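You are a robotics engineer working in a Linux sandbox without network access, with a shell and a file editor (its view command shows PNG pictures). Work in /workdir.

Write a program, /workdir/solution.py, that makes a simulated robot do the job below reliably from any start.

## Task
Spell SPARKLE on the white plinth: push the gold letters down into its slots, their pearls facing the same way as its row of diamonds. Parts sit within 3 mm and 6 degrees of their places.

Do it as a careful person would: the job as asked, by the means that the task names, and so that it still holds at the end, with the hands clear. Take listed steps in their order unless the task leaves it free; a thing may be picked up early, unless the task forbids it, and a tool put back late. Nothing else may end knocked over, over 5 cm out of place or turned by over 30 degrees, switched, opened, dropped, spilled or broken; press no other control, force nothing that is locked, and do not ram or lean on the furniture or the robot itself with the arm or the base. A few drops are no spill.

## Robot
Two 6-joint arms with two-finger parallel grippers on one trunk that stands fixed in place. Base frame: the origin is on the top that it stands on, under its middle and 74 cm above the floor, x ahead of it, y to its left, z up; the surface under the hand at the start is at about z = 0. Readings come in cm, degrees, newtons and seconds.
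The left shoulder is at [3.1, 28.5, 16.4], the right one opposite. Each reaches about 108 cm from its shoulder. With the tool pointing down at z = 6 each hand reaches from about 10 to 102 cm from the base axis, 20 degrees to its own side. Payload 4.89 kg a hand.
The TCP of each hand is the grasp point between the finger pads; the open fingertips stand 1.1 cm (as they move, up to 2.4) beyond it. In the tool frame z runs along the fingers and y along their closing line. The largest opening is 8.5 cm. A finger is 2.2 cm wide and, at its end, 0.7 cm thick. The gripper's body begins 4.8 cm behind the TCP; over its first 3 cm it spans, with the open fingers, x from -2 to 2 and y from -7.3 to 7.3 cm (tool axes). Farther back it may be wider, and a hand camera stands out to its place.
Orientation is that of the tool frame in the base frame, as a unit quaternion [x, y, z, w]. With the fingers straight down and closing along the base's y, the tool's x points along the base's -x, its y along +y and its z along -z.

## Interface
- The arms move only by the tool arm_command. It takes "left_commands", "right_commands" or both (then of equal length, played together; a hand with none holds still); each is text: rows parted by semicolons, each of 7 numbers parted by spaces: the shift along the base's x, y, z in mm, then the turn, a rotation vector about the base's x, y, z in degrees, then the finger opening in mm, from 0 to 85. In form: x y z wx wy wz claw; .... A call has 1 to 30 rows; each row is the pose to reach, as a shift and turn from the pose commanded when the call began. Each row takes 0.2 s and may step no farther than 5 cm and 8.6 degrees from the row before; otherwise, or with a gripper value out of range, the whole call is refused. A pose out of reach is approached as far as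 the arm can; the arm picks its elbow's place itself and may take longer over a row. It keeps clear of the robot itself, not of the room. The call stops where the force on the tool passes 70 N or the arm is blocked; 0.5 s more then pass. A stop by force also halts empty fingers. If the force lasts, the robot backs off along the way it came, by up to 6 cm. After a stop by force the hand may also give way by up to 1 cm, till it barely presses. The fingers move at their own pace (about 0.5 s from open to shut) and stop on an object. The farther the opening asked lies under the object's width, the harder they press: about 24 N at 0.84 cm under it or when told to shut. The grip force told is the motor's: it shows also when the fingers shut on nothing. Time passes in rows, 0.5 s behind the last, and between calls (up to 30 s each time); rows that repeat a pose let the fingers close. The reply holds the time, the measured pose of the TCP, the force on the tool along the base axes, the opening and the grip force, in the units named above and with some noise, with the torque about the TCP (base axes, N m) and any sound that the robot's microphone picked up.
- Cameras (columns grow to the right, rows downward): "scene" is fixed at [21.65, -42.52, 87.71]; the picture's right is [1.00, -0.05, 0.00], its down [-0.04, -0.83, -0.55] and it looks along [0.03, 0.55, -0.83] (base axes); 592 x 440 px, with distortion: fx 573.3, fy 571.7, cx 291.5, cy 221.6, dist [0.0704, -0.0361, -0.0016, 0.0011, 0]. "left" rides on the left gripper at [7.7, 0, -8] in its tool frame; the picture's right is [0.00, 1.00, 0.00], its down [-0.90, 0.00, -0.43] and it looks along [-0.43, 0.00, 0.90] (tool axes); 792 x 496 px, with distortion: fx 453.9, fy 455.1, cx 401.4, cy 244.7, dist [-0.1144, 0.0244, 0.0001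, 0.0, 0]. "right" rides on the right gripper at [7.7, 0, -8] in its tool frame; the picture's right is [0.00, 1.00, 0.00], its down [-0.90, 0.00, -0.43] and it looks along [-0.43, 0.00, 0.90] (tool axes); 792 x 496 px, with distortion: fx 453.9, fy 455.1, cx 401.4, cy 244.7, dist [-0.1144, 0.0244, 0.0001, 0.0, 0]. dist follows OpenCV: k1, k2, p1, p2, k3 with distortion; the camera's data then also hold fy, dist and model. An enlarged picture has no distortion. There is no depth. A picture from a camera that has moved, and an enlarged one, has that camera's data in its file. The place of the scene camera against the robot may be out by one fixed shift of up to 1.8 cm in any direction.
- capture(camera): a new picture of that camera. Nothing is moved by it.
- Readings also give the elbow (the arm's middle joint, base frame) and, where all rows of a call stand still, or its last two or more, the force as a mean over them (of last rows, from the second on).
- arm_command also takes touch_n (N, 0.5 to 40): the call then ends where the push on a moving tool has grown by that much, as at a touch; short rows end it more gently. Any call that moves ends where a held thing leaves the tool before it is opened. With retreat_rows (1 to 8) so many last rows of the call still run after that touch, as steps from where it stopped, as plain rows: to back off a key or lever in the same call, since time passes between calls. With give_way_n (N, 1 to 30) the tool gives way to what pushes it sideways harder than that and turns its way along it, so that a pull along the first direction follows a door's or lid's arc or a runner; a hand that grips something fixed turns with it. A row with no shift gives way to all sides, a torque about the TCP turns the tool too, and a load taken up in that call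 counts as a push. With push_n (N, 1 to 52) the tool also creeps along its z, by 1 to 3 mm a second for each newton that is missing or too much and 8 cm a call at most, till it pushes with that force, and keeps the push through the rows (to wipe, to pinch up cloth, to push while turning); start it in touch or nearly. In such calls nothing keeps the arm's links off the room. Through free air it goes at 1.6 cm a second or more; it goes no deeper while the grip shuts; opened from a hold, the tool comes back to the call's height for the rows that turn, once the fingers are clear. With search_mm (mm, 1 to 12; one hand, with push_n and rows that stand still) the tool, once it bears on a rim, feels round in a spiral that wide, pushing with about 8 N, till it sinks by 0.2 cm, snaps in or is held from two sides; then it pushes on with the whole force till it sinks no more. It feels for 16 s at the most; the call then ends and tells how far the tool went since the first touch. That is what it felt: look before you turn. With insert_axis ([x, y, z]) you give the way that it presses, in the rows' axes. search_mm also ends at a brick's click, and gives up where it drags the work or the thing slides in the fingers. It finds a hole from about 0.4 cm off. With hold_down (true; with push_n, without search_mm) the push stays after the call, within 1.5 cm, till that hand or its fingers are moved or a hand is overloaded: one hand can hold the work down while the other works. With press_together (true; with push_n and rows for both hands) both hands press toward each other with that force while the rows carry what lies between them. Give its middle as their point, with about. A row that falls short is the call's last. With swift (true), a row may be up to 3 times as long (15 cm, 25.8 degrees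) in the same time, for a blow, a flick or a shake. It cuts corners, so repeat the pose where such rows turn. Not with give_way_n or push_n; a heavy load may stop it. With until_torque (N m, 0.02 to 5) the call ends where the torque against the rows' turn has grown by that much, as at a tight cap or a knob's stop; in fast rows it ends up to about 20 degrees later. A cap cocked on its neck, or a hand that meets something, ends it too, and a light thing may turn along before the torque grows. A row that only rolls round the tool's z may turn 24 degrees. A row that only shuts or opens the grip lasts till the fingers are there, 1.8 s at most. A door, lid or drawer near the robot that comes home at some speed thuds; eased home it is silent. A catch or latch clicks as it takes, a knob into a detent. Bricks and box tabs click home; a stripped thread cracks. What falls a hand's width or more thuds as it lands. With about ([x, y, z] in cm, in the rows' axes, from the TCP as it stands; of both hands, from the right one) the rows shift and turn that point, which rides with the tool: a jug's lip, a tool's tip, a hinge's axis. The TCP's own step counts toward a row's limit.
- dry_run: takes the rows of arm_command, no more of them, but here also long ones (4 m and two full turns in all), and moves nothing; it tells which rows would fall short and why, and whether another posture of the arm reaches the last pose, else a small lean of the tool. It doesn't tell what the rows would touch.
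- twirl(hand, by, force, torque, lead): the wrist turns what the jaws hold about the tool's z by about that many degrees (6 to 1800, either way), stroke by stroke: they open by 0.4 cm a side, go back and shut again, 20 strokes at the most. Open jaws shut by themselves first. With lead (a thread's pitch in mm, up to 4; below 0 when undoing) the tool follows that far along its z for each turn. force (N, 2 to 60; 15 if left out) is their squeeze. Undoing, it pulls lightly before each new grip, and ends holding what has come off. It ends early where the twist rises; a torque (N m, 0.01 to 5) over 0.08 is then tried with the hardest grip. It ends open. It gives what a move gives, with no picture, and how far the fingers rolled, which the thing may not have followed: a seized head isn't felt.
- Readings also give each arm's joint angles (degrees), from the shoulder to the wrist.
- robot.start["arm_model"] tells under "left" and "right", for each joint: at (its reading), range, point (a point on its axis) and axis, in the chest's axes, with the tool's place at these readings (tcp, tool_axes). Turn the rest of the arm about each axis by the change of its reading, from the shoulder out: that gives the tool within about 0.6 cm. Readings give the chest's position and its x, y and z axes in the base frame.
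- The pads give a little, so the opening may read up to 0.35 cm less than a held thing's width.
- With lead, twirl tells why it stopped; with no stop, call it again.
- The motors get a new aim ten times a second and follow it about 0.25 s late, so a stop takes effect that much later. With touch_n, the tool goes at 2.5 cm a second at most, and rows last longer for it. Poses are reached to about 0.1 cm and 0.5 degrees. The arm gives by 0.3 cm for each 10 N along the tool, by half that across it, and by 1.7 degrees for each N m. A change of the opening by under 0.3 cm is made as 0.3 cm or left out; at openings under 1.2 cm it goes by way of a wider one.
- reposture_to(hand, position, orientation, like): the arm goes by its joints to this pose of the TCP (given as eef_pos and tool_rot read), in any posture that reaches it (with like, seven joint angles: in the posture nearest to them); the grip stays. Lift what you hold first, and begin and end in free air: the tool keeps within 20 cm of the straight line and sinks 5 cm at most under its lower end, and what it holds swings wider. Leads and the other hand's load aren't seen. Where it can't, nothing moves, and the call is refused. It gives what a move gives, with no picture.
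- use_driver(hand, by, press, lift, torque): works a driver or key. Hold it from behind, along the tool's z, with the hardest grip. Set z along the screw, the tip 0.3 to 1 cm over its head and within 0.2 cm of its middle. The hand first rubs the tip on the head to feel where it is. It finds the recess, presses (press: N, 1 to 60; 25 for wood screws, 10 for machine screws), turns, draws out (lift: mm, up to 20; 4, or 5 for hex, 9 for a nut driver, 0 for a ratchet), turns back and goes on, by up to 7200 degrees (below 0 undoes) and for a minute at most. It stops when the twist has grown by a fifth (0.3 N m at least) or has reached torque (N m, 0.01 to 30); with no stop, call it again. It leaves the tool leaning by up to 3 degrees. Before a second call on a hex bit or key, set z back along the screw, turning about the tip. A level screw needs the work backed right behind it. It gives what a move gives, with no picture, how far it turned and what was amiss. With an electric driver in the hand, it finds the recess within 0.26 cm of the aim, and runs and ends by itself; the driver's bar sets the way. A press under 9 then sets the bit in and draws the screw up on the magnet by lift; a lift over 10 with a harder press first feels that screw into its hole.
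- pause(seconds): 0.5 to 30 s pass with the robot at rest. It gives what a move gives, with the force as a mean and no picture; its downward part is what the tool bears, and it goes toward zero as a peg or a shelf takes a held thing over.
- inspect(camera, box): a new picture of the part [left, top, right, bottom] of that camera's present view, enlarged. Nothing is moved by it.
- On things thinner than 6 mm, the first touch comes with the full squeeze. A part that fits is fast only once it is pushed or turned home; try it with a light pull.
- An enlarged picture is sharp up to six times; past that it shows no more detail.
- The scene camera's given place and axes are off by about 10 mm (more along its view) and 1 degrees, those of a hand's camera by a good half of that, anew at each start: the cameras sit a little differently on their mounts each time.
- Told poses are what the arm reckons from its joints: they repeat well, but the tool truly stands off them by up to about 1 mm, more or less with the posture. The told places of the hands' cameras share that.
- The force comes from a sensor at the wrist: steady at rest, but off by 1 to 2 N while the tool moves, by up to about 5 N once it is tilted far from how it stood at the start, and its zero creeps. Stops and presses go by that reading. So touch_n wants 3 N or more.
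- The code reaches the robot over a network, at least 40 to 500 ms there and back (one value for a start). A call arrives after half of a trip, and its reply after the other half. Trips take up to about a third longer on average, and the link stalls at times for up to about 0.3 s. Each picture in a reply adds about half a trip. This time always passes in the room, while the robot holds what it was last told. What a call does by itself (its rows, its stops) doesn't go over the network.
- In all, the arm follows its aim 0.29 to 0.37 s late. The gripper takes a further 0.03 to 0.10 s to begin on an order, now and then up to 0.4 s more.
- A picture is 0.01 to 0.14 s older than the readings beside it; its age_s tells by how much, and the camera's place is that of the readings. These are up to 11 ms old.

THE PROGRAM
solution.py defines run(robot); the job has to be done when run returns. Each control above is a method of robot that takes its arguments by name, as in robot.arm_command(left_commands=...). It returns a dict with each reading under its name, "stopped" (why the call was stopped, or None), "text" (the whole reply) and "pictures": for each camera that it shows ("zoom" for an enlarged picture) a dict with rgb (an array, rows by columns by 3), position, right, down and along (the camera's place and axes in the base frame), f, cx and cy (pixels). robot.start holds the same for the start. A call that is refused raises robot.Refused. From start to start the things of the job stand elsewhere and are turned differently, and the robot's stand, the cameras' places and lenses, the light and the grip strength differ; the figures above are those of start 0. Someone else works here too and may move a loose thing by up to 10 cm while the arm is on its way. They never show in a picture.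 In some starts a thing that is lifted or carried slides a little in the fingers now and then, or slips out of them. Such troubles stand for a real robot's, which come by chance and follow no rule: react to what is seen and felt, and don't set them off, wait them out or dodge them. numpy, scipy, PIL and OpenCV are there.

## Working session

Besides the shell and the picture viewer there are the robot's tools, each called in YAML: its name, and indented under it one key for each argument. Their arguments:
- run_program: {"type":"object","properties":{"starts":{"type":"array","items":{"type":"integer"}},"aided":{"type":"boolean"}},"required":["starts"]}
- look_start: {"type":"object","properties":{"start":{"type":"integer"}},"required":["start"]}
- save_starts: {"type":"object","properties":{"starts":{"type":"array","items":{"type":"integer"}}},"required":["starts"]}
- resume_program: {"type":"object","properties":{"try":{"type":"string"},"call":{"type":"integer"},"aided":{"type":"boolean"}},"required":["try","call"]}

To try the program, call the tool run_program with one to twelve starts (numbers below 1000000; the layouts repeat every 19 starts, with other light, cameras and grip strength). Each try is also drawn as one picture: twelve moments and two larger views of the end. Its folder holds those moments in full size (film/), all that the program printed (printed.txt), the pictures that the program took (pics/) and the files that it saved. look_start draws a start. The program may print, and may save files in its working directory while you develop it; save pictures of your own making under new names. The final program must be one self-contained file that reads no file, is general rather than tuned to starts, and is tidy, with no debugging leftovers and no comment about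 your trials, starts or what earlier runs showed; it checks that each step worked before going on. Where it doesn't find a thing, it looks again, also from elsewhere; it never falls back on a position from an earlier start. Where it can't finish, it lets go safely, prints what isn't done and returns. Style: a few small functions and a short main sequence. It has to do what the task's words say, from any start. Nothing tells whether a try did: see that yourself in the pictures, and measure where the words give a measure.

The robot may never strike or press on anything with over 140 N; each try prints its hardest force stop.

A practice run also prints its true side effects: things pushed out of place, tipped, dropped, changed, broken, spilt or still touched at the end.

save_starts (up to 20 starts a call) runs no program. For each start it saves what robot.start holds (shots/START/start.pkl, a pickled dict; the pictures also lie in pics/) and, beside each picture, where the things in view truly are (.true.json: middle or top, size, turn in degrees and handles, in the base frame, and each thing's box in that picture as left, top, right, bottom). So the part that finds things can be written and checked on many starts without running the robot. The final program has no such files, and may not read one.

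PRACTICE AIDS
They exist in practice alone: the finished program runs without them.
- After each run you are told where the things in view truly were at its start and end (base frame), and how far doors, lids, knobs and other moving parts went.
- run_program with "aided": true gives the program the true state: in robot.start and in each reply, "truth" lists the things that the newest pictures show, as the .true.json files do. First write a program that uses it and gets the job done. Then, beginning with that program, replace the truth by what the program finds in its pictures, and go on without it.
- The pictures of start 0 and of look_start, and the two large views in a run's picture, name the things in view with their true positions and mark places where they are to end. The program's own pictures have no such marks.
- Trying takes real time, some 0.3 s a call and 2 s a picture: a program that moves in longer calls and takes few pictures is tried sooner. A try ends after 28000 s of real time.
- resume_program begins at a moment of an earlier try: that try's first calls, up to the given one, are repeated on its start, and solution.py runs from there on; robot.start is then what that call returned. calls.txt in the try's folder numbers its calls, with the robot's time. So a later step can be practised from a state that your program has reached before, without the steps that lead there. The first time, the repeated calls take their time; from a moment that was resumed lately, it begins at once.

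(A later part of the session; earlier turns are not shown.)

```bash
cd /workdir; cat src/f_fit.py src/g_find.py
```

```text
# ---------------------------------------------------------------- fitting shapes to pictures

FREE, ON_TABLE = (3, 3, 3, 30, 30, 30), (3, 3, 1e-4, 1e-4, 1e-4, 30)
Fit = namedtuple("Fit", "frame share matched")  # a pose, and the share and number of edge points found there


def silhouette(view, letter, frame):
    mask = np.zeros(view.rgb.shape[:2], np.uint8)
    hulls = letter_hulls(letter)
    corners = np.round(16 * view.pixels(place(frame, np.vstack(hulls)))).astype(np.int32)
    for piece in np.split(corners, np.cumsum([len(hull) for hull in hulls])[:-1]):
        cv2.fillConvexPoly(mask, cv2.convexHull(piece), 1, shift=4)
    return mask


def visible_edges(view, name, frame, boxes):
    """The points of a thing's edges that stand out in a view, and their two normals."""
    local = letter_edges(name) if name in STROKES else block_edges(name.split()[0])
    points, first, second = place(frame, local[:, 0]), local[:, 1] @ frame[:3, :3].T, local[:, 2] @ frame[:3, :3].T
    keep = dot(first, view.eye - points) * dot(second, view.eye - points) < 0
    if name == "plinth":
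        keep[:] = True
    elif name not in STROKES:
        points, keep[:] = points - SIZES["stand"][2] * Z * ~keep[:, None], True
    keep[keep] = view.sees(points[keep], boxes)
    return points[keep], first[keep], second[keep]


def edge_response(view, name, line):
    """How much each place on short lines across the edges looks like the thing's edge."""
    def fall(image, span):
        values = sample(image, line)
        return ndimage.gaussian_filter1d(-values, span, axis=1, order=1, mode="nearest") * 5 * span

    if name not in STROKES:
        return fall(view.light, 1.5) * (1 if name == "plinth" else -1) / 60
    change = np.maximum(fall(view.warmth, 1.5), 0) + .5 * np.abs(fall(view.light, 1.5))
    return np.minimum(change / 30, 2) * np.clip(np.max([fall(view.gold, 4), fall(view.tint, 4) / .3, fall(view.glare, 3)], 0), 0, 1)


def find_edges(view, name, frame, reach, boxes=()):
    """Edge points, how their image moves across the edge as they shift, how far off it is, and trust."""
    points, first, second = visible_edges(view, name, frame, boxes)
    centre = view.pixels(points)
    slope = np.stack([view.pixels(points + .01 * axis) - centre for axis in (X, Y, Z)], -1) / .01
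    across = unit(dot(slope, np.cross(first, second)[:, None]))[:, ::-1] * [1, -1]
    outward = first + second if name in STROKES else first
    across *= np.sign(dot(across, dot(slope, outward[:, None])))[:, None]
    if name in STROKES:
        keep = sample(silhouette(view, name, frame), centre + 2 * across) == 0
        points, centre, slope, across = points[keep], centre[keep], slope[keep], across[keep]
    reach = max(reach * view.scale(frame[:3, 3]), 2.5)
    offsets = np.arange(-reach - 3, reach + 3, .5)
    line = centre[:, None] + offsets[:, None] * across[:, None]
    response = edge_response(view, name, line) * np.exp(-.7 * (offsets / reach)**2) * (np.abs(offsets) <= reach)
    best = response.argmax(1)[:, None] if len(points) else np.zeros((0, 1), int)
    near = np.clip(response - .7 * np.take_along_axis(response, best, 1), 0, None)
    near *= np.abs(np.arange(len(offsets)) - best) <= 4
    trust = np.clip(np.take_along_axis(response, best, 1)[:, 0] / .5, 0, 1)
    lit = (trust > .3) | (sample(view.light, line).max(1) > 70)
    found = points, dot(np.swapaxes(slope, 1, 2), across[:, None]), near @ offsets / (near.sum(1) + 1e-9), trust
    return [part[lit] for part in found]


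def robust_step(rows, misses, trust, spread):
    """The step that best explains the misses, outliers apart; spread is its prior's size."""
    step, scale = np.zeros(len(spread)), 1.5 * np.median(np.abs(misses[trust > .3]).tolist() + [1]) + .5
    for _ in range(6):
        weight = trust / (1 + ((misses - rows @ step) / scale)**2)
        step = np.linalg.solve(rows.T @ (rows * weight[:, None]) + np.diag(8 / np.square(spread)), rows.T @ (misses * weight))
        scale = max(.7 * scale, .7)
    return step


def motion_rows(points, gradient, pivot):
    return np.c_[gradient, np.radians(np.cross(points - pivot, gradient))]


def moved_about(frame, step, pivot):
    return pose(pivot) @ nudge(step) @ pose(-pivot) @ frame


def all_but(things, *names):
    return {name: frame for name, frame in things.items() if name not in names}


def boxes_but(things, *names):
    return [box_of(name, frame) for name, frame in all_but(things, *names).items()]


def fit(views, name, frame, reaches, spread=FREE, boxes=(), axes=np.eye(3), riders=()):
    """Move a thing's pose onto its edges, and those of the letters that ride in it, in the views.

    Each reach is how far edges are looked for in one round. The spread tells how freely the
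    thing may shift along and turn about the axes. The boxes are what may hide it."""
    axes = np.kron(np.eye(2), axes)
    for reach in reaches:
        parts, pivot = {name: frame} | {letter: frame @ SEATS[letter] for letter in riders}, box_of(name, frame)[0][:3, 3]
        found = [find_edges(view, part, at, reach, [*boxes, *boxes_but(parts, part)]) for view in views for part, at in parts.items()]
        points, gradient, misses, trust = map(np.concatenate, zip(*found))
        rows = np.c_[motion_rows(points, gradient, pivot) @ axes, np.ones(len(points))]
        step = robust_step(rows, misses, trust, np.r_[spread, .5])
        frame = moved_about(frame, axes @ step[:6], pivot)
    matched = trust @ (np.abs(misses - rows @ step) < .7 + .05 * length(gradient))
    return Fit(frame, matched / (len(trust) + 8), matched)


# ---------------------------------------------------------------- finding the plinth and the stands

GRAIN = .4
TABLE = np.stack(np.meshgrid(np.arange(-3, 66, GRAIN), np.arange(-50, 83, GRAIN), [0.], indexing="ij"), -1)[:, :, 0]
STANDS = ("stand 1", "stand 2", "stand 3")
DIAMOND_PITCH = 1.5


def plan_view(views, kind):
    """Over the table, at the height of a block's top: above 0 where it is as bright or dark as that top."""
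    total, count = np.zeros((2,) + TABLE.shape[:2], np.float32)
    for view in views:
        pixels = view.pixels(TABLE + SIZES[kind][2] * Z)
        seen, light = sample(view.free, pixels) > .99, np.log(sample(view.light, pixels) + 10)
        if seen.any():
            contrast = np.clip(light - np.median(light[seen]), -.9, .6)
            total += seen * (contrast - .15 if kind == "plinth" else -contrast - .3)
            count += seen
    return total / np.maximum(count, 1)


def match_block(plan, kind):
    """How well a block's top matches a plan view at best, and at which pose."""
    long, wide, high = np.array(SIZES[kind]) / [2, 2, 1]
    grid = np.stack(np.meshgrid(*[np.arange(-52, 53) * GRAIN] * 2, [0.], indexing="ij"), -1)[:, :, 0]
    best = -np.inf, None
    for yaw in range(0, 180, 3):
        x, y, _ = np.moveaxis(np.abs(grid @ turn(yaw * Z)), -1, 0)
        beyond = np.maximum(x - long, y - wide)
        inner, ring = beyond < 0, (beyond > 0) & (beyond < 1.6)
        pattern = inner / inner.sum() - ring / ring.sum()
        if kind == "plinth":
            slots = (y < .5) & (np.abs(x[..., None] - SLOTS).min(-1) < 1.1)
            pattern += .3 * (inner / inner.sum() - slots / slots.sum())
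        score = cv2.filter2D(plan, -1, pattern.astype(np.float32), borderType=cv2.BORDER_CONSTANT)
        at = np.unravel_index(score.argmax(), score.shape)
        if score[at] > best[0]:
            best = score[at], pose(TABLE[at] + high * Z, turn(yaw * Z))
    return best


def find_stands(cell, views):
    plan, stands = plan_view(views, "stand"), {}
    for name in STANDS:
        score, frame = match_block(plan, "stand")
        frame, share, _ = fit(views, name, frame, (1, .6, .3), ON_TABLE, boxes_but(cell.things, *STANDS))
        plan[length(TABLE - frame[:3, 3]) < 11] = -.3
        if score + share > .8:
            stands[name] = frame
    cell.things = all_but(cell.things, *STANDS) | stands


def seated(cell):
    """The letters that are known to stand in their slots."""
    misses = {name: mismatch(cell.things[name], cell.slot(name)) for name in WORD if name in cell.things}
    return [name for name, (distance, angle) in misses.items() if distance < .3 and angle < 6]


def move_plinth(cell, frame):
    """Note a new pose of the plinth, with the letters in it. Its front stays the side that it was."""
    yaw = heading(frame)
    if "plinth" in cell.things and frame[:3, 0] @ cell.things["plinth"][:3, 0] < 0:
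        yaw += 180
    letters = seated(cell)
    cell.things["plinth"] = pose([*frame[:2, 3], SIZES["plinth"][2]], turn(yaw * Z))
    cell.things.update({letter: cell.slot(letter) for letter in letters})


def fit_plinth(cell, view, start, spread=ON_TABLE):
    """The plinth's pose in a view, near the given one; None unless its edges, its ends too, are there."""
    riders = seated(cell)
    boxes = boxes_but(cell.things, "plinth", *riders) + [box_of(cell.held[hand][0], cell.load(hand)) for hand in cell.held]
    frame, share, _ = fit([view], "plinth", start, (1, .6, .3, .15, .1), spread, boxes, riders=riders)
    points, _, misses, trust = find_edges(view, "plinth", frame, .3, boxes + [box_of(name, frame @ SEATS[name]) for name in riders])
    ends = (trust * (np.abs(misses) < 2))[np.abs(place(inverse(frame), points)[:, 0]) > 17.9]
    return frame if share > .55 and ends.sum() > .35 * (len(ends) - 3) else None


def spot_plinth(cell, view, spread=ON_TABLE):
    """The plinth's pose, wherever it is in a view, or None."""
    known, matched = cell.things["plinth"], match_block(plan_view([view], "plinth"), "plinth")[1]
    if matched[:3, 0] @ known[:3, 0] < 0:
        matched = matched @ ABOUT_FACE
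    starts = [known] + [matched @ pose(shift * X) for shift in (0, -5, 5, -10, 10)]
    return next((frame for start in starts if (frame := fit_plinth(cell, view, start, spread)) is not None), None)


def relocate_plinth(cell):
    for side in (Z, Z + .6 * X, Z - .6 * Y, Z + .6 * Y):
        view = look(cell, cell.free_hands(), cell.things["plinth"][:3, 3], 40, towards(side))
        frame = spot_plinth(cell, view) if view else None
        if frame is not None:
            return move_plinth(cell, frame)
    raise Trouble("the plinth was not found")


def solve_mount(views, frames):
    """The camera's true place on its hand, the plinth's pose and the pixels that stay unexplained."""
    found = [find_edges(view, "plinth", frame, .1) for view, frame in zip(views, frames)]
    x, y, _ = np.mean([frame[:3, 3] for frame in frames], 0)
    mount, plinth = np.eye(4), pose([x, y, SIZES["plinth"][2]], turn(heading(frames[0]) * Z))
    for _ in range(5):
        rows, misses = [], []
        for view, frame, (points, gradient, miss, _) in zip(views, frames, found):
            camera = view.told @ mount
            now = place(plinth @ inverse(frame), points)
            local, slope = place(inverse(camera), now), gradient @ view.camera[:3, :3]
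            local *= place(inverse(view.camera), points)[:, 2:] / local[:, 2:]
            misses.append(miss - dot(slope, local - place(inverse(view.camera), points)))
            rows.append(np.c_[motion_rows(now, slope @ camera[:3, :3].T, plinth[:3, 3]),
                              -motion_rows(local, slope, 0), np.ones(len(now))])
        rows, misses, trust = np.vstack(rows), np.concatenate(misses), np.concatenate([f[3] for f in found])
        step = robust_step(rows, misses, trust, np.r_[ON_TABLE, 2, 2, 2, 2, 2, 2, .5])
        plinth, mount = moved_about(plinth, step, plinth[:3, 3]), mount @ nudge(step[6:])
    return mount, plinth, np.percentile(np.abs(misses - rows @ step)[trust > .5], 90)


def calibrate(cell, hand):
    """Learn how a camera sits on its hand from four views in which the plinth stood still."""
    views, frames = [], []
    for along, side, roll, distance in 3 * [(-10, Z, X, 24), (8, Z - .8 * Y, -X, 34), (10, Z, Y, 24), (-8, Z + .8 * Y, X, 34)]:
        plinth = cell.things["plinth"]
        view = look(cell, [hand], place(plinth, [along * X])[0], distance, towards(plinth[:3, :3] @ side),
                    plinth[:3, :3] @ roll * (.4 if plinth[0, 0] > 0 else -.4))
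        frame = spot_plinth(cell, view, FREE) if view else None
        if frame is None:
            continue
        views, frames = views[-3:] + [view], frames[-3:] + [frame]
        move_plinth(cell, frame)
        if len(views) == 4:
            mount, plinth, miss = solve_mount(views, frames)
            if miss < 1.5:
                cell.mount[hand] = mount
                move_plinth(cell, plinth)
                return
    raise Trouble(f"the {hand} camera found no steady plinth")


def diamond_evidence(view, plinth, side, boxes):
    """Above 0 if this long side of the plinth is silvery and repeats at the diamonds' pitch, below 0 if it is plain."""
    x, z = np.meshgrid(np.arange(-16.5, 16.5, .05), np.arange(-2.35, -.6, .05))
    points = place(plinth, np.stack([x, 0 * x + side * SIZES["plinth"][1] / 2, z], -1))
    seen = view.sees(points[::11].reshape(-1, 3), boxes).reshape(-1, x.shape[1]).all(0)
    if seen.sum() * .05 < 4 * DIAMOND_PITCH:
        return 0
    light, warmth = sample(view.light, view.pixels(points)) + 10, sample(view.warmth, view.pixels(points))
    ripple = np.clip(np.log(light / ndimage.gaussian_filter1d(light, 6)), -.08, .08) * ndimage.minimum_filter1d(seen, 30)

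    def power(waves):
        return (np.abs(ripple @ np.exp(2j * np.pi * np.outer(x[0], waves) / DIAMOND_PITCH))**2).mean(1) + 1e-9

    rhythm = np.median(np.log(power([1, 2, 3, 4]) / power([1.3, 1.5, 1.7, 2.3, 2.5, 2.7, 3.3, 3.5, 3.7]))) - 1.7
    return rhythm + np.clip(1 - 25 * np.median((warmth / light)[:, seen]), -1.5, 1.5)


def find_front(cell):
    """Turn the plinth's frame so that its diamonds face the way of a letter's pearls."""
    evidence = 0
    for count, (along, side) in enumerate(product((0, -9, 9, 0), (-1, 1))):
        plinth = cell.things["plinth"]
        view = look(cell, cell.free_hands(), place(plinth, [(along, 3.5 * side, -1.4)])[0], 24,
                    towards(side * plinth[:3, 1] + .8 * Z))
        plinth = spot_plinth(cell, view) if view else None
        if plinth is not None:
            move_plinth(cell, plinth)
            evidence -= side * diamond_evidence(view, plinth, side, boxes_but(cell.things, "plinth"))
        if count and abs(evidence) > 2.5:
            cell.things["plinth"] = cell.things["plinth"] @ (ABOUT_FACE if evidence < 0 else np.eye(4))
            cell.front_known = True
            return
    raise Trouble("the diamonds were not seen")
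```

```bash
cd /workdir; cat src/h_letters.py src/i_grips.py
```

```text
# ---------------------------------------------------------------- finding the letters

ATTITUDES = Rotation.random(3000, random_state=0).as_matrix()


def blocks(things):
    return [box_of(name, frame) for name, frame in things.items() if name not in STROKES]


def gold_at(views, points, things, unseen=0):
    """How surely each point is gold in all the views that show it."""
    total, count = np.zeros((2, len(points)))
    for view in views:
        pixels = view.pixels(points)
        seen = (sample(view.free, pixels) > .99) & ~hidden(view.eye, points, blocks(things))
        total, count = total + seen * sample(view.gold, pixels), count + seen
    return np.where(count > 1, 1 - (count - total) / np.sqrt(count + 1e-9), unseen)


def unexplained(points, things, margin):
    """Whether points lie clear of all known letters."""
    gaps = [letter_gap(name, place(inverse(frame), points)) for name, frame in things.items() if name in STROKES]
    return np.min(gaps + [np.full(len(points), np.inf)], 0) > margin


def fresh_gold(views, points, things):
    """Whether points lie clear of the known letters and show as gold beside them in two views or more."""
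    count = 0
    for view in views:
        known = sum((silhouette(view, name, things[name]) for name in things.keys() & STROKES.keys()), 0 * view.free)
        count += sample(view.gold * (cv2.dilate(known, disc(3)) == 0), view.pixels(points)) > .5
    return (count > 1) & unexplained(points, things, 1.3)


def settle(core, rotations, centres, pull):
    """One step of many poses of a set of points, each point drawn by the pull where it is."""
    arms = core @ np.swapaxes(rotations, 1, 2)
    pulls = pull(arms + centres[:, None])
    torque = np.cross(core, pulls @ rotations).sum(1)
    twist = torque @ inverse(dot(core, core).sum() * np.eye(3) - core.T @ core)
    return rotations @ turn(np.degrees(1.6 * twist)), centres + 1.6 * pulls.mean(1), dot(pulls, pulls).mean(1)


def guess_letters(views, spot, things):
    """Letters and poses that fill the gold round a spot, best first."""
    step = .25
    grid = np.stack(np.meshgrid(*[np.arange(-28, 29) * step] * 3, indexing="ij"), -1) + spot
    points = grid.reshape(-1, 3)
    solid = ((gold_at(views, points, things) > .6) & (points[:, 2] > 0)).reshape(grid.shape[:3])
    body = grid[solid & (length(grid - spot) < 6)]
    body = body[unexplained(body, things, .6)]
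    if len(body) < 100:
        return []
    depth = step * (ndimage.distance_transform_edt(~solid) - ndimage.distance_transform_edt(solid)) + .45
    slope = unit(np.stack(np.gradient(ndimage.gaussian_filter(depth, 1)), -1))
    pulls = (-np.clip(depth, 0, 1.5)[..., None] * slope).reshape(-1, 3)

    def pull(at):
        return pulls[np.clip(((at - points[0]) / step + .5).astype(int), 0, 56) @ [57 * 57, 57, 1]]

    body = body[np.linspace(0, len(body) - 1, 120).astype(int)]
    near = cdist(body, body) < np.linspace(3, 7, 6).repeat(20).reshape(6, 20).T.reshape(-1, 1)
    seeds, guesses = near @ body / near.sum(1)[:, None], []
    for letter in STROKES:
        middle = letter_core(letter).mean(0)
        rotations, centres = ATTITUDES, np.resize(seeds, (len(ATTITUDES), 3))
        for rounds, keep in ((4, 500), (8, 60), (20, 60)):
            for _ in range(rounds):
                rotations, centres, strain = settle(letter_core(letter) - middle, rotations, centres, pull)
            cover = np.exp(-2 * letter_gap(letter, (body - centres[:, None]) @ rotations + middle)).mean(1)
            scores = cover * np.exp(-6 * strain)
            best = np.argsort(-scores)[:keep]
            rotations, centres, scores = rotations[best], centres[best], scores[best]
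        for k, frame in enumerate(pose(centres, rotations) @ pose(-middle)):
            if k == 0 or (dot(rotations[:k], rotations[k]).sum(1) < 2.9).all():
                guesses.append((scores[k], letter, frame))
    return sorted(guesses, key=lambda guess: -guess[0])


def pearl_evidence(views, letter, frame, boxes):
    """Above 0 if the views show pearls on the letter's front and none on its back."""
    evidence = 0
    for view in views:
        facing = unit(view.eye - frame[:3, 3]) @ frame[:3, 1]
        lines = [upright(spaced(a, b, .07), .55 * np.sign(facing)) for a, b in segments(letter)]
        points = place(frame, np.vstack([line[line[:, 2] > .8] for line in lines]))
        light, seen = np.log(sample(view.light, view.pixels(points)) + 10), view.sees(points, boxes)
        if abs(facing) > .3 and seen.sum() > 30:
            ripple = np.median(np.abs(ndimage.gaussian_filter1d(light, 1) - ndimage.gaussian_filter1d(light, 4))[seen])
            evidence -= facing * np.clip(np.log(ripple / .013 + 1e-9), -1.5, 1.5)
    return evidence


def rate(views, letter, frame, things):
    """Fit a letter; gives a score from its edges and from the gold that it explains, the share of edges and the pose."""
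    boxes = boxes_but(things)
    frame, share, _ = fit(views, letter, frame, (.5, .3, .15, .1), FREE, boxes)
    area = 0
    for view in views:
        mask = silhouette(view, letter, frame) * view.free
        for name in things.keys() & STROKES.keys():
            mask[silhouette(view, name, things[name]) > 0] = 0
        area += (mask * (2 * view.gold - 1)).sum() / view.scale(frame[:3, 3])**2 / len(views)
    return share + area / 25 + .05 * np.tanh(pearl_evidence(views, letter, frame, boxes)), share, letter, frame


def laid_flat(frame):
    """The nearest pose in which a letter lies on its face or its back on the table."""
    back = np.copysign(1, frame[2, 1]) * Z
    up = unit(np.cross(frame[:3, 0], back) + frame[:3, 2] * (X + Y))
    return pose([*place(frame, [2.4 * Z])[0, :2], .68], np.array([np.cross(back, up), back, up]).T) @ pose(-2.4 * Z)


def recognise(views, spot, things):
    """The likeliest letter at a spot, its pose and whether the views leave no doubt; None if there is none."""
    guesses = [guess[1:] for guess in guess_letters(views, spot, things)[:6]]
    guesses += [(letter, laid_flat(frame)) for letter, frame in guesses if abs(frame[2, 1]) > .6]
    rated = [rate(views, letter, frame, things) for letter, frame in guesses]
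    if not rated:
        return None
    frame = max(rated, key=lambda item: item[0])[3]
    rated += [rate(views, letter, start, things) for letter in STROKES for start in (frame, frame @ ABOUT_FACE)]
    rated.sort(key=lambda item: -item[0])
    score, share, letter, frame = rated[0]
    rival = next(item[0] for item in rated if item[2] != letter or letter in WORD and mismatch(item[3], frame)[1] > 30)
    alone = unexplained(place(frame, letter_core(letter)), all_but(things, letter), .2)
    return (letter, frame, share > .75 and score > rival + .05) if alone.mean() > .7 else None


def examine(cell, spot, views):
    """Take close views of a spot, adding to those at hand, until its letter is known; False if that fails."""
    normal = 0 * Y
    for _ in range(7):
        around = spot + 3.5 * np.vstack([np.eye(3), -X, -Y])
        near = [view for view in views if length(view.eye - spot) < 43 and view.sees(around).sum() > 3][-4:]
        if len(near) > 2:
            found = recognise(near, spot, cell.things)
            if found is None:
                return False
            letter, frame, sure = found
            if sure:
                cell.things[letter] = frame
                return True
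            normal = frame[:3, 1]
        taken = np.reshape([unit(view.eye - spot) for view in near], (-1, 3))

        def dislike(sides):
            height = np.abs(sides[:, 2] - (.75 if near else 1))
            return 3 * height + 3 * np.maximum(sides @ taken.T - .6, 0).sum(1) - 2 * np.abs(sides @ normal)

        views += filter(None, [look(cell, cell.free_hands(), spot, 25, dislike)])
    return False


def find_letters(cell, views):
    """Forget the letters that the views do not show, and examine the gold that no letter explains."""
    for letter in cell.things.keys() & STROKES.keys():
        if (gold_at(views, place(cell.things[letter], letter_core(letter)), cell.things, unseen=1) > .3).mean() < .6:
            del cell.things[letter]
    points = np.vstack([TABLE[16:-10, 12:-12].reshape(-1, 3) + z * Z for z in np.arange(.7, 8, 1.4)])
    points, close_views = points[gold_at(views, points, cell.things) > .5], []
    for _ in range(14):
        rest = points[fresh_gold(views, points, cell.things)][:4000]
        crowds = cdist(rest, rest) < 3
        if crowds.sum(1).max(initial=0) < 10 or cell.things.keys() | {held[0] for held in cell.held.values()} >= STROKES.keys():
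            break
        spot = rest[crowds[crowds.sum(1).argmax()]].mean(0)
        if not examine(cell, spot, close_views):
            points = points[length(points - spot) > 4]


def survey(cell):
    """Look over the whole table and note where everything is."""
    first = cell.dice.uniform(0, 180) if cell.mount else 0
    views = [look(cell, cell.free_hands(), np.array([32, y, 0]), 48, towards(bearing(azimuth, 72)))
             for k, y in enumerate((-20, 0, 22, 44, 62)) for azimuth in (first + 180 * k, first + 180 * (k + 1))]
    views = list(filter(None, views))
    move_plinth(cell, match_block(plan_view(views, "plinth"), "plinth")[1])
    if len(cell.mount) == len(HANDS):
        relocate_plinth(cell)
    for hand in HANDS:
        if hand not in cell.mount:
            calibrate(cell, hand)
    for view in views:
        view.camera = view.told @ cell.mount[view.hand]
    find_stands(cell, views)
    if not cell.front_known:
        find_front(cell)
    find_letters(cell, views)
    cell.unsure = False


# ---------------------------------------------------------------- choosing grips
# A grip is the tool's pose in the letter's frame, with the width between the pads.

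HANDOVER_COST, EASY = 1.0, 2.3
OPEN_TABLE = np.array([42, 15, 0])
LEANS = [(0, 1.1, 0), (0, .5, .12), (20, .7, .2), (35, .3, .3), (50, 0, .45)]  # lean, place of the pads' corner, cost


def face_grips(letter):
    """Grips on a letter's front and back, from any side, each with its width and a cost."""
    strokes, tip = upright(np.vstack([spaced(a, b, .3) for a, b in segments(letter)])), fingertip(1.2)
    bar = upright(spaced(np.array([-2.2, .2]), np.array([2.2, .2]), .3))
    for angle, x, z in product(range(0, 360, 15), np.arange(-2.1, 2.2, .7), np.arange(.5, 5.6, .7)):
        grip = pose((x, -.1, z), turn(angle * Y)) @ pose(-tip * Z)
        points, foot = place(inverse(grip), strokes)[:, ::2], place(inverse(grip), bar)[:, ::2]
        held = points[(np.abs(points - [0, tip - 1.8]) < [.95, 1.65]).all(1)]
        if len(held) > 6 and min(points[:, 1].min() - .5, foot[:, 1].min() - 1.4) > -4.2:
            on_bar = (np.abs(foot - [0, tip - 1.9]) < [1.5, 2.3]).all(1).any()
            middle = held.mean(0)
            cost = .9 / np.sqrt(len(held)) + .2 / length(held.std(0)) + .15 * abs(middle[0]) + .05 * abs(middle[1] - 1)
            yield grip, 1.2 + .15 * on_bar, cost + .2 * on_bar - .3


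def edge_grips(letter):
    """Grips on two opposite edges of a letter, from its front or its back."""
    rim = np.vstack([border(outline, .25) for outline, _ in prisms(letter)])
    points, normals = upright(rim[letter_gap(letter, upright(rim[:, 0] + .2 * rim[:, 1])) > .12]).swapaxes(0, 1)
    flat = ((normals @ normals.T > .999) & (cdist(points, points) < .7)).sum(1) > 2
    apart = points[:, None] - points
    square = np.minimum(dot(unit(apart), normals[:, None]), -dot(unit(apart), normals))
    for i, j in np.argwhere((square > .985) & (length(apart) > .8) & (length(apart) < 7.25)):
        width, across, middle = length(apart[i, j]), unit(apart[i, j]), (points[i] + points[j]) / 2
        cost = 0 if abs(width - 4.4) < .02 and middle[2] < .5 else .15 if flat[i] and flat[j] else .45
        cost += 12 * (1 - square[i, j]) + .03 * length(middle - 2.5 * Z) + .3 * (width > 6.5)
        for side, depth, (lean, aside, extra) in product((Y, -Y), (.45, .25), LEANS):
            corner = pose(middle, np.array([np.cross(across, side), across, side]).T) @ pose((aside, 0, depth), turn(-lean * Y))
            grip = corner @ pose((-1.1, 0, -fingertip(width)))
            if thing_gap(letter, np.eye(4), hands_at(grip, [width + .15, width + PLAY])).min() > 0:
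                yield grip, width, cost + extra + .45 - depth


@cache
def grips_of(letter):
    """Arrays of grips, widths and costs: the best of each group of like grips, both ways round."""
    best = {}
    for grip, width, cost in sorted([*face_grips(letter), *edge_grips(letter)], key=lambda item: item[2]):
        group = np.r_[grip[:3, 3] * [.8, 5, .8], 8 * grip[:3, 2], 2 * np.abs(grip[:3, 1]), width]
        best.setdefault(tuple(np.round(group)), (grip, width, cost))
    grips, widths, costs = map(np.array, zip(*best.values()))
    return np.concatenate([grips, grips @ ABOUT_FACE]), np.tile(widths, 2), np.tile(costs, 2)


def on_faces(grips):
    return np.abs(grips[..., 1, 1]) > .9


def lifted(frame, tools, gripper):
    """Tool poses raised until both the gripper and its letter, now at that frame, are clear of the clutter."""
    rise = CLUTTER + 1 - (place(frame, LETTER_BALLS[:, :3])[:, 2] - LETTER_BALLS[:, 3]).min()
    return raised(pose(rise * Z) @ tools, gripper)


def reach_costs(cell, hand, letter, frame, grips, widths):
    """How awkward it is to take a letter from a pose, or to leave it there, with each grip."""
    costs, tools = np.full(len(grips), np.inf), frame @ grips
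    some = np.flatnonzero((tools[:, 2, 2] < -.3) & np.isfinite(joints_for(hand, tools)[:, 0]))
    if not len(some):
        return costs
    tools, wide, shut = tools[some], hands_at(np.eye(4), widths[some] + PLAY), hands_at(np.eye(4), widths[some])
    others = {name: at for name, at in cell.things.items() if name != letter and length(at[:3, 3] - frame[:3, 3]) < 40}
    empty = np.array([tools, backed(tools, 2), backed(tools, 4.5), backed(tools), raised(backed(tools), wide)])
    loaded = np.array([tools, pose(3 * Z) @ tools, lifted(frame, tools, shut)])
    gap = np.minimum(things_gap(others | {letter: frame}, moved_balls(empty, wide)).min(0),
                     things_gap(others, moved_balls(loaded, shut)).min(0))
    joints = joints_for(hand, np.concatenate([empty[[4, 3, 0]], loaded[1:]]))
    keep = (gap > .1) & (room_gap(moved_balls(tools, shut), 0) > .12) & (np.abs(np.diff(joints, axis=0)).max((0, 2)) < 45)
    keep &= drum_gap(hand, joints[..., 0].min(0), [frame, *map(cell.slot, seated(cell))]) > 0
    some, gap, joints, wide = some[keep], gap[keep], joints[:, keep], wide[keep]
    if len(some):
        room = np.min([clearance(hand, posture, wide, floor) for posture, floor in zip(joints, (CLUTTER, -9, -9, -9, CLUTTER - 1))], 0)
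        limits = np.minimum(joints - JOINT_LOW, JOINT_HIGH - joints).min((0, 2))
        penalty = 1.5 * np.maximum(.55 - gap, 0) + np.maximum(.8 - room, 0) + np.maximum(.3 - limits / 40, 0)
        penalty += 3 * np.maximum(-drum_gap(hand, joints[..., 0].min(0), letter_poses(cell)), 0)
        costs[some] = np.where(room > 0, penalty + .4 * (1 + tools[keep, 2, 2]) + .05 * effort(HOME[hand], joints[0]), np.inf)
    return costs


def insert_costs(cell, hand, letter, grips, widths):
    costs, some = np.full(len(grips), np.inf), on_faces(grips) & (grips[:, 2, 2] < -.65)
    costs[some] = reach_costs(cell, hand, letter, cell.slot(letter), grips[some], widths[some]) + 1 + grips[some, 2, 2]
    return costs


def onward_costs(cell, hand, letter, grips, widths):
    """The cost of getting from each of a hand's grips into the slot, by way of the other hand if need be."""
    theirs, their_widths, costs = grips_of(letter)
    back_again = np.where(on_faces(theirs), 2 * HANDOVER_COST, np.inf)
    costs = costs + HANDOVER_COST + np.minimum(insert_costs(cell, OTHER[hand], letter, theirs, their_widths), back_again)
    best = np.minimum(insert_costs(cell, hand, letter, grips, widths), 6 * HANDOVER_COST)
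    mine, order = hands_at(grips, widths + PLAY / 2), np.argsort(costs)
    for k in np.r_[order[:50], order[50::7]]:
        some = best > costs[k]
        if some.any():
            gap = ball_gap(mine[some], hands_at(theirs[k], [their_widths[k] + PLAY / 2])[0])
            best[some] = np.minimum(best[some], np.where(gap > .6, costs[k] + .4 * np.maximum(1.3 - gap, 0), np.inf))
    return best


def plan_pick(cell, letter):
    """The cost, the hand, the grip and its width for the best way to pick up a letter."""
    frame, (grips, widths, costs) = cell.things[letter], grips_of(letter)
    rising = [moved_balls(pose(rise * Z) @ frame, np.insert(letter_core(letter), 3, .3, axis=1)) for rise in (.8, 1.6, 3, 5)]
    covered = things_gap(all_but(cell.things, letter), np.vstack(rising)) < 0
    plans = [(np.inf, None, None, None)]
    for hand in HANDS:
        total = shuffled(cell, costs + reach_costs(cell, hand, letter, frame, grips, widths)) + 2 * covered
        some = np.argsort(total)[:min(200, np.isfinite(total).sum())]
        if len(some):
            total = total[some] + onward_costs(cell, hand, letter, grips[some], widths[some])
            plans.append((total.min(), hand, grips[some[total.argmin()]], widths[some[total.argmin()]]))
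    return min(plans, key=lambda plan: plan[0])


def plan_shove(cell, hand, letter):
    """The cost, the hand and its first and last pose for the best way to push a letter into the open."""
    frame, fingers, others = cell.things[letter], hand_balls(PLAY), all_but(cell.things, letter)
    body, tools = place(frame, letter_core(letter)), pose(0 * X, np.tile(ATTITUDES[ATTITUDES[:, 2, 2] < -.5], (40, 1, 1)))
    middle, ways = body.mean(0), bearing(cell.dice.uniform(0, 360, len(tools)), 0)
    tools[:, :3, 3] = middle + ways * ((ways @ (body - middle).T).min(1)[:, None] - 2.6) - fingertip(PLAY) * tools[:, :3, 2]
    tools[:, 2, 3] += body[:, 2].min() - .3 - room_gap(moved_balls(tools, fingers), 0)
    pushes = ways * cell.dice.uniform(5, 10, (len(ways), 1))
    shifts = pose(np.linspace(0 * pushes, pushes, 5))
    ends = backed(shifts[-1] @ tools)
    paths = np.array([raised(tools, fingers), pose(3 * Z) @ tools, *(shifts @ tools), ends, raised(ends, fingers)])
    joints = usable_joints(cell, hand, paths)
    costs = shuffled(cell, length(middle + pushes - OPEN_TABLE) + 2 * np.abs(dot(ways, tools[:, :3, 1])))
    for k in np.argsort(costs):
        if np.abs(np.diff(joints[:, k], axis=0)).max() < 45:
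            balls = moved_balls(paths[:, k], fingers)
            swept = np.vstack([*balls, *moved_balls(shifts[1:, k], np.insert(body, 3, .3, axis=1))])
            if (things_gap(others, swept) > .3 and thing_gap(letter, frame, balls[:3]).min() > .3
                    and clearance(hand, joints[:, k], fingers, -9).min() > 0):
                return costs[k], hand, paths[2, k], paths[6, k]
    return np.inf, hand, None, None


def find_meeting(cell, giver, grip, width):
    """A pose of the held letter at which the other hand can take it with this grip, or None."""
    taker, hold = OTHER[giver], cell.held[giver][1]
    frames = pose(cell.dice.uniform((30, -10, 17), (52, 35, 27), (4 * len(ATTITUDES), 3)), np.tile(ATTITUDES, (4, 1, 1)))
    mine = usable_joints(cell, giver, frames @ np.array([hold, backed(hold)])[:, None])
    theirs = usable_joints(cell, taker, frames @ np.array([grip, backed(grip)])[:, None])
    costs = .3 * effort(cell.joints(giver), mine).mean(0) + .3 * effort(HOME[taker], theirs).mean(0) + .03 * frames[:, 2, 3]
    costs += 2 * np.maximum(frames[:, 2] @ hold[:, 2], frames[:, 2] @ grip[:, 2])
    some = np.argsort(costs)[:min(150, np.isfinite(costs).sum())]
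    for k in some:
        if np.abs(np.diff(mine[:, k], axis=0)).max() < 30 and np.abs(np.diff(theirs[:, k], axis=0)).max() < 30:
            gaps = [clearance(giver, mine[:, k], gripper_balls(cell, giver), others=link_balls(taker, theirs[0, k])),
                    clearance(taker, theirs[:, k], hand_balls(round(width + PLAY, 1)), others=link_balls(giver, mine[0, k]))]
            if np.min(gaps) > 1.5:
                return frames[k]
    return None


def plan_handover(cell, giver):
    """The other hand's grip on the held letter, its width, and where the letter is to be for that."""
    (letter, hold), opening = cell.held[giver], cell.opening(giver)
    grips, widths, costs = (part[on_faces(grips_of(letter)[0])] for part in grips_of(letter))
    mine = np.vstack([*hands_at(hold, [opening]), *hands_at(np.array([backed(hold, back) for back in (0, 2, 4)]), [opening + PLAY] * 3)])
    gap = np.min([ball_gap(hands_at(backed(grips, back), widths + play), mine)
                  for back, play in ((0, 0), (0, PLAY), (2, PLAY), (4, PLAY))], 0)
    grips, widths, costs, gap = (part[gap > .3] for part in (grips, widths, costs, gap))
    if len(grips):
        costs = costs + onward_costs(cell, OTHER[giver], letter, grips, widths) + .6 * np.maximum(1 - gap, 0)
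    for k in np.argsort(shuffled(cell, costs))[:12]:
        frame = find_meeting(cell, giver, grips[k], widths[k])
        if frame is not None:
            return grips[k], widths[k], frame
    raise Trouble(f"the hands cannot pass {letter}")
```

```bash
cd /workdir; cat src/j_do.py
```

```text
# ---------------------------------------------------------------- the steps

IN_HAND = (1, .3, 1, 3, 10, 3)


def measure_hold(cell, hand, views):
    """Note how a letter lies in the fingers; it may have slid or turned between them."""
    (letter, grip), tool, best = cell.held[hand], cell.tool(hand), Fit(None, 0, -1)
    for drop, angle in product((0, 1), (0, -12, 12, -25, 25, -45, 45)):
        start = pose(-drop * Z) @ tool @ pose(1.5 * Z, turn(angle * Y)) @ pose(-1.5 * Z) @ inverse(grip)
        found = fit(views, letter, start, (.8, .5, .3, .15, .1, .1), IN_HAND, boxes_but(cell.things), tool[:3, :3])
        if found.matched * found.share > 1.3 * best.matched * best.share - 1e-9 and found.matched > best.matched:
            best = found
        if best.share > .75:
            break
    if best.share < .45:
        raise Trouble(f"{letter} is not seen in the {hand} hand")
    cell.held[hand] = letter, inverse(best.frame) @ tool


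def close_on(cell, hand, letter, width):
    set_claw(cell, hand, 0)
    if abs(cell.opening(hand) - width) > .45:
        cell.unsure = True
        raise Trouble(f"the {hand} hand did not get a proper grip on {letter}")


def pick(cell, letter, hand, grip, width):
    frame, cell.claw[hand] = cell.things[letter], min(width + PLAY, 8.5)
    tool, gripper = frame @ grip, gripper_balls(cell, hand)
    travel(cell, hand, raised(backed(tool), gripper), then=[tool, lifted(frame, tool, gripper)])
    feel(cell, hand, backed(tool))
    view = take_view(cell, hand, frame[:3, 3])
    seen, share, _ = fit([view], letter, frame, (.5, .3, .15, .1), (.3, .3, 1e-4, 1e-4, 1e-4, 3), boxes_but(cell.things, letter))
    if share < .4 or mismatch(seen, frame)[0] > .5:
        cell.unsure = True
        del cell.things[letter]
        raise Trouble(f"{letter} is not where it was")
    del cell.things[letter]
    slide(cell, hand, backed(seen @ grip))
    feel(cell, hand, seen @ grip)
    close_on(cell, hand, letter, width)
    cell.held[hand] = letter, inverse(seen) @ cell.tool(hand)
    feel(cell, hand, pose(2 * Z) @ cell.tool(hand), 15)
    withdraw(cell, hand)
    if not on_faces(grip):
        measure_hold(cell, hand, [take_view(cell, hand, cell.tool(hand)[:3, 3])])


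def shove(cell, letter):
    """Push a letter towards the open table, if there is a way to."""
    cost, hand, start, end = min((plan_shove(cell, hand, letter) for hand in HANDS), key=lambda plan: plan[0])
    if cost < np.inf:
        cell.claw[hand] = PLAY
        travel(cell, hand, raised(start, gripper_balls(cell, hand)), then=[start, end])
        del cell.things[letter]
        feel(cell, hand, start)
        feel(cell, hand, end)
        withdraw(cell, hand)


def loose_letters(cell):
    return [letter for letter in WORD if letter in cell.things and letter not in seated(cell)]


def bars_arm(cell, letter):
    """Whether a letter, once seated, keeps the left arm from swinging out to the table's left."""
    return drum_gap("left", PANS[0], [cell.slot(letter)]) < 0


def left_behind(cell):
    """The loose letters that a barred left arm could not get."""
    return [letter for letter in loose_letters(cell) if cell.things[letter][1, 3] > 28]


def fetch(cell):
    """Pick up the first letter that is easy to get, or else the least hard one. Those that will bar the arm go last."""
    plans, left = {}, left_behind(cell)
    ready = [letter for letter in loose_letters(cell) if letter in left or not (left and bars_arm(cell, letter))]
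    delay = {letter: 10 * bars_arm(cell, letter) for letter in ready}
    for letter in sorted(delay, key=delay.get):
        cost, *plan = plan_pick(cell, letter)
        plans[letter] = cost + delay[letter] - min(delay.values()), *plan
        if plans[letter][0] < EASY:
            break
    letter = min(plans, key=lambda letter: plans[letter][0], default=None)
    if letter and plans[letter][0] < np.inf:
        return pick(cell, letter, *plans[letter][1:])
    cell.unsure = True
    if letter:
        shove(cell, cell.dice.choice(list(plans)))
    raise Trouble("no letter lay within the fingers' reach")


def hand_over(cell, giver):
    taker, (letter, hold) = OTHER[giver], cell.held[giver]
    grip, width, frame = plan_handover(cell, giver)
    travel(cell, giver, frame @ hold)
    cell.claw[taker] = width + PLAY
    travel(cell, taker, backed(frame @ grip), shoo=False)
    measure_hold(cell, giver, [take_view(cell, hand, frame[:3, 3]) for hand in HANDS])
    distance, angle = mismatch(cell.load(giver), frame)
    if distance > .6 or angle > 7:
        raise Trouble(f"{letter} has shifted in the {giver} hand")
    frame = cell.load(giver)
    slide(cell, taker, backed(frame @ grip))
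    feel(cell, taker, frame @ grip)
    close_on(cell, taker, letter, width)
    cell.held = {taker: (letter, inverse(frame) @ cell.tool(taker))}
    withdraw(cell, giver)


def sight_slot(cell, hand, watchers):
    """Measure the plinth and the held letter in the same pictures, so that the arms' errors drop out."""
    letter, frame = cell.held[hand][0], cell.load(hand)
    views = [take_view(cell, camera, frame[:3, 3]) for camera in (*watchers, hand)]
    boxes = boxes_but(cell.things, "plinth") + [box_of(letter, frame)]
    plinth = fit_plinth(cell, views[0], cell.things["plinth"])
    if plinth is None:
        cell.unsure = True
        raise Trouble("the plinth is not where it was")
    move_plinth(cell, plinth)
    for view in views[1:]:
        seen = fit([view], "plinth", plinth, (.3, .15, .1), (.1, .1, 1e-4, 1e-4, 1e-4, .3), boxes)[0]
        view.camera = plinth @ inverse(seen) @ view.camera
    measure_hold(cell, hand, views)


def over_slot(cell, hand, height):
    letter, grip = cell.held[hand]
    return pose(height * Z) @ cell.slot(letter) @ grip


def insertable(cell, hand):
    letter, grip = cell.held[hand]
    return np.isfinite(insert_costs(cell, hand, letter, grip[None], np.array([cell.opening(hand)]))[0])


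def insert(cell, hand):
    letter = cell.held[hand][0]
    slot = cell.slot(letter)
    travel(cell, hand, raised(over_slot(cell, hand, 0), gripper_balls(cell, hand)), then=[over_slot(cell, hand, 0)])
    sides = [towards(side * slot[:3, 1] + .7 * Z) for side in (-1, 1)]
    view = look(cell, [OTHER[hand]], slot[:3, 3] + 5 * Z, 28, lambda ways: np.minimum(sides[0](ways), sides[1](ways)), shoo=False)
    watchers = [view.hand] if view else []
    sight_slot(cell, hand, watchers)
    if not insertable(cell, hand):
        raise Trouble(f"{letter} has turned in the {hand} hand")
    slide(cell, hand, raised(over_slot(cell, hand, 0), gripper_balls(cell, hand)))
    feel(cell, hand, over_slot(cell, hand, 2.2))
    for attempt in range(4):
        sight_slot(cell, hand, watchers)
        aside = pose(cell.dice.normal(size=3) * (X + Y) * .1 * (attempt > 1))
        slide(cell, hand, aside @ over_slot(cell, hand, 1.8), .5)
        slide(cell, hand, aside @ over_slot(cell, hand, -.6), .15, touch_n=8)
        sight_slot(cell, hand, watchers)
        distance, angle = mismatch(cell.load(hand), cell.slot(letter))
        if distance < .25 and angle < 4:
            cell.things[letter], cell.held = cell.slot(letter), {}
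            return withdraw(cell, hand)
        slide(cell, hand, pose((2.2 - cell.load(hand)[2, 3] + slot[2, 3]) * Z) @ cell.tool(hand), .5)
    raise Trouble(f"{letter} does not go into its slot")


def put_down(cell, hand):
    """Lower the held letter onto a free part of the table and let go."""
    spots = cell.dice.uniform((35, -10, 3), (55, 22, 3), (200, 3))
    spot = spots[np.minimum(things_gap(cell.things, np.insert(spots, 3, 0, axis=1)[:, None]), 12).argmax()]
    tool = pose(spot, np.diag([-1, 1, -1]))
    travel(cell, hand, raised(tool, gripper_balls(cell, hand)))
    slide(cell, hand, pose(-2 * Z) @ tool, .3, touch_n=4)
    cell.held, cell.unsure, cell.setbacks = {}, True, cell.setbacks + 1
    withdraw(cell, hand)


def side_views(cell, target, distance):
    """Views of a part of the plinth from its front and its back, their cameras placed by the plinth itself."""
    plinth = cell.things["plinth"]
    views = [look(cell, HANDS, target + 2 * Z, distance, towards(side * plinth[:3, 1] + Z)) for side in (-1, 1)]
    for view in filter(None, views):
        seen = fit_plinth(cell, view, plinth)
        if seen is not None:
            view.camera = plinth @ inverse(seen) @ view.camera
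            yield view


def in_slot(cell, letter, views):
    slot = cell.slot(letter)
    if not views:
        return False
    frame, share, _ = fit(views, letter, slot, (.3, .15, .1), IN_HAND, boxes_but(cell.things, letter), slot[:3, :3])
    distance, angle = mismatch(frame, slot)
    return share > .5 and distance < .3 and angle < 6


def check_word(cell):
    """Look at the plinth from both sides, and closer at a doubtful letter, to see that all stand in their slots."""
    views = list(side_views(cell, cell.things["plinth"][:3, 3], 38))
    if not views:
        cell.unsure = True
        raise Trouble("the plinth is not where it was")
    for letter in WORD:
        if not (in_slot(cell, letter, views) or in_slot(cell, letter, list(side_views(cell, cell.slot(letter)[:3, 3], 28)))):
            del cell.things[letter]
            cell.unsure = True
    if cell.unsure:
        raise Trouble("not every letter stands in its slot")


def clear_hands(cell):
    """Take each hand out of the clutter and away from the other one."""
    for hand in cell.free_hands() + list(cell.held):
        gripper, other = (moved_balls(cell.tool(h), gripper_balls(cell, h)) for h in (hand, OTHER[hand]))
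        if room_gap(gripper, CLUTTER) < 0 or ball_gap(gripper, other) < 1:
            withdraw(cell, hand)


def advance(cell, stuck):
    """Take the next step; True once the word stands complete."""
    clear_hands(cell)
    holder = next(iter(cell.held), None)
    if holder and (stuck or bars_arm(cell, cell.held[holder][0]) and left_behind(cell)):
        put_down(cell, holder)
    elif cell.unsure:
        survey(cell)
    elif holder:
        (insert if insertable(cell, holder) else hand_over)(cell, holder)
    elif len(seated(cell)) < len(WORD):
        fetch(cell)
    else:
        check_word(cell)
        return True
    return False


def leave(cell):
    clear_hands(cell)
    for hand in list(cell.held):
        put_down(cell, hand)
    for hand in HANDS:
        make_way(cell, hand)


def run(robot):
    cell, done, steps_in_hand = Cell(robot, robot.start), False, 0
    while not done and cell.setbacks < 25:
        try:
            done = advance(cell, stuck=steps_in_hand > 7)
        except (Trouble, robot.Refused) as trouble:
            print("Setback:", trouble)
            cell.setbacks += 1
        steps_in_hand = steps_in_hand + 1 if cell.held else 0
    try:
        leave(cell)
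    except (Trouble, robot.Refused) as trouble:
        print("Could not park the arms:", trouble)
    print(f"{WORD} stands complete." if done else f"Not done: {[letter for letter in WORD if letter not in seated(cell)]}")
```

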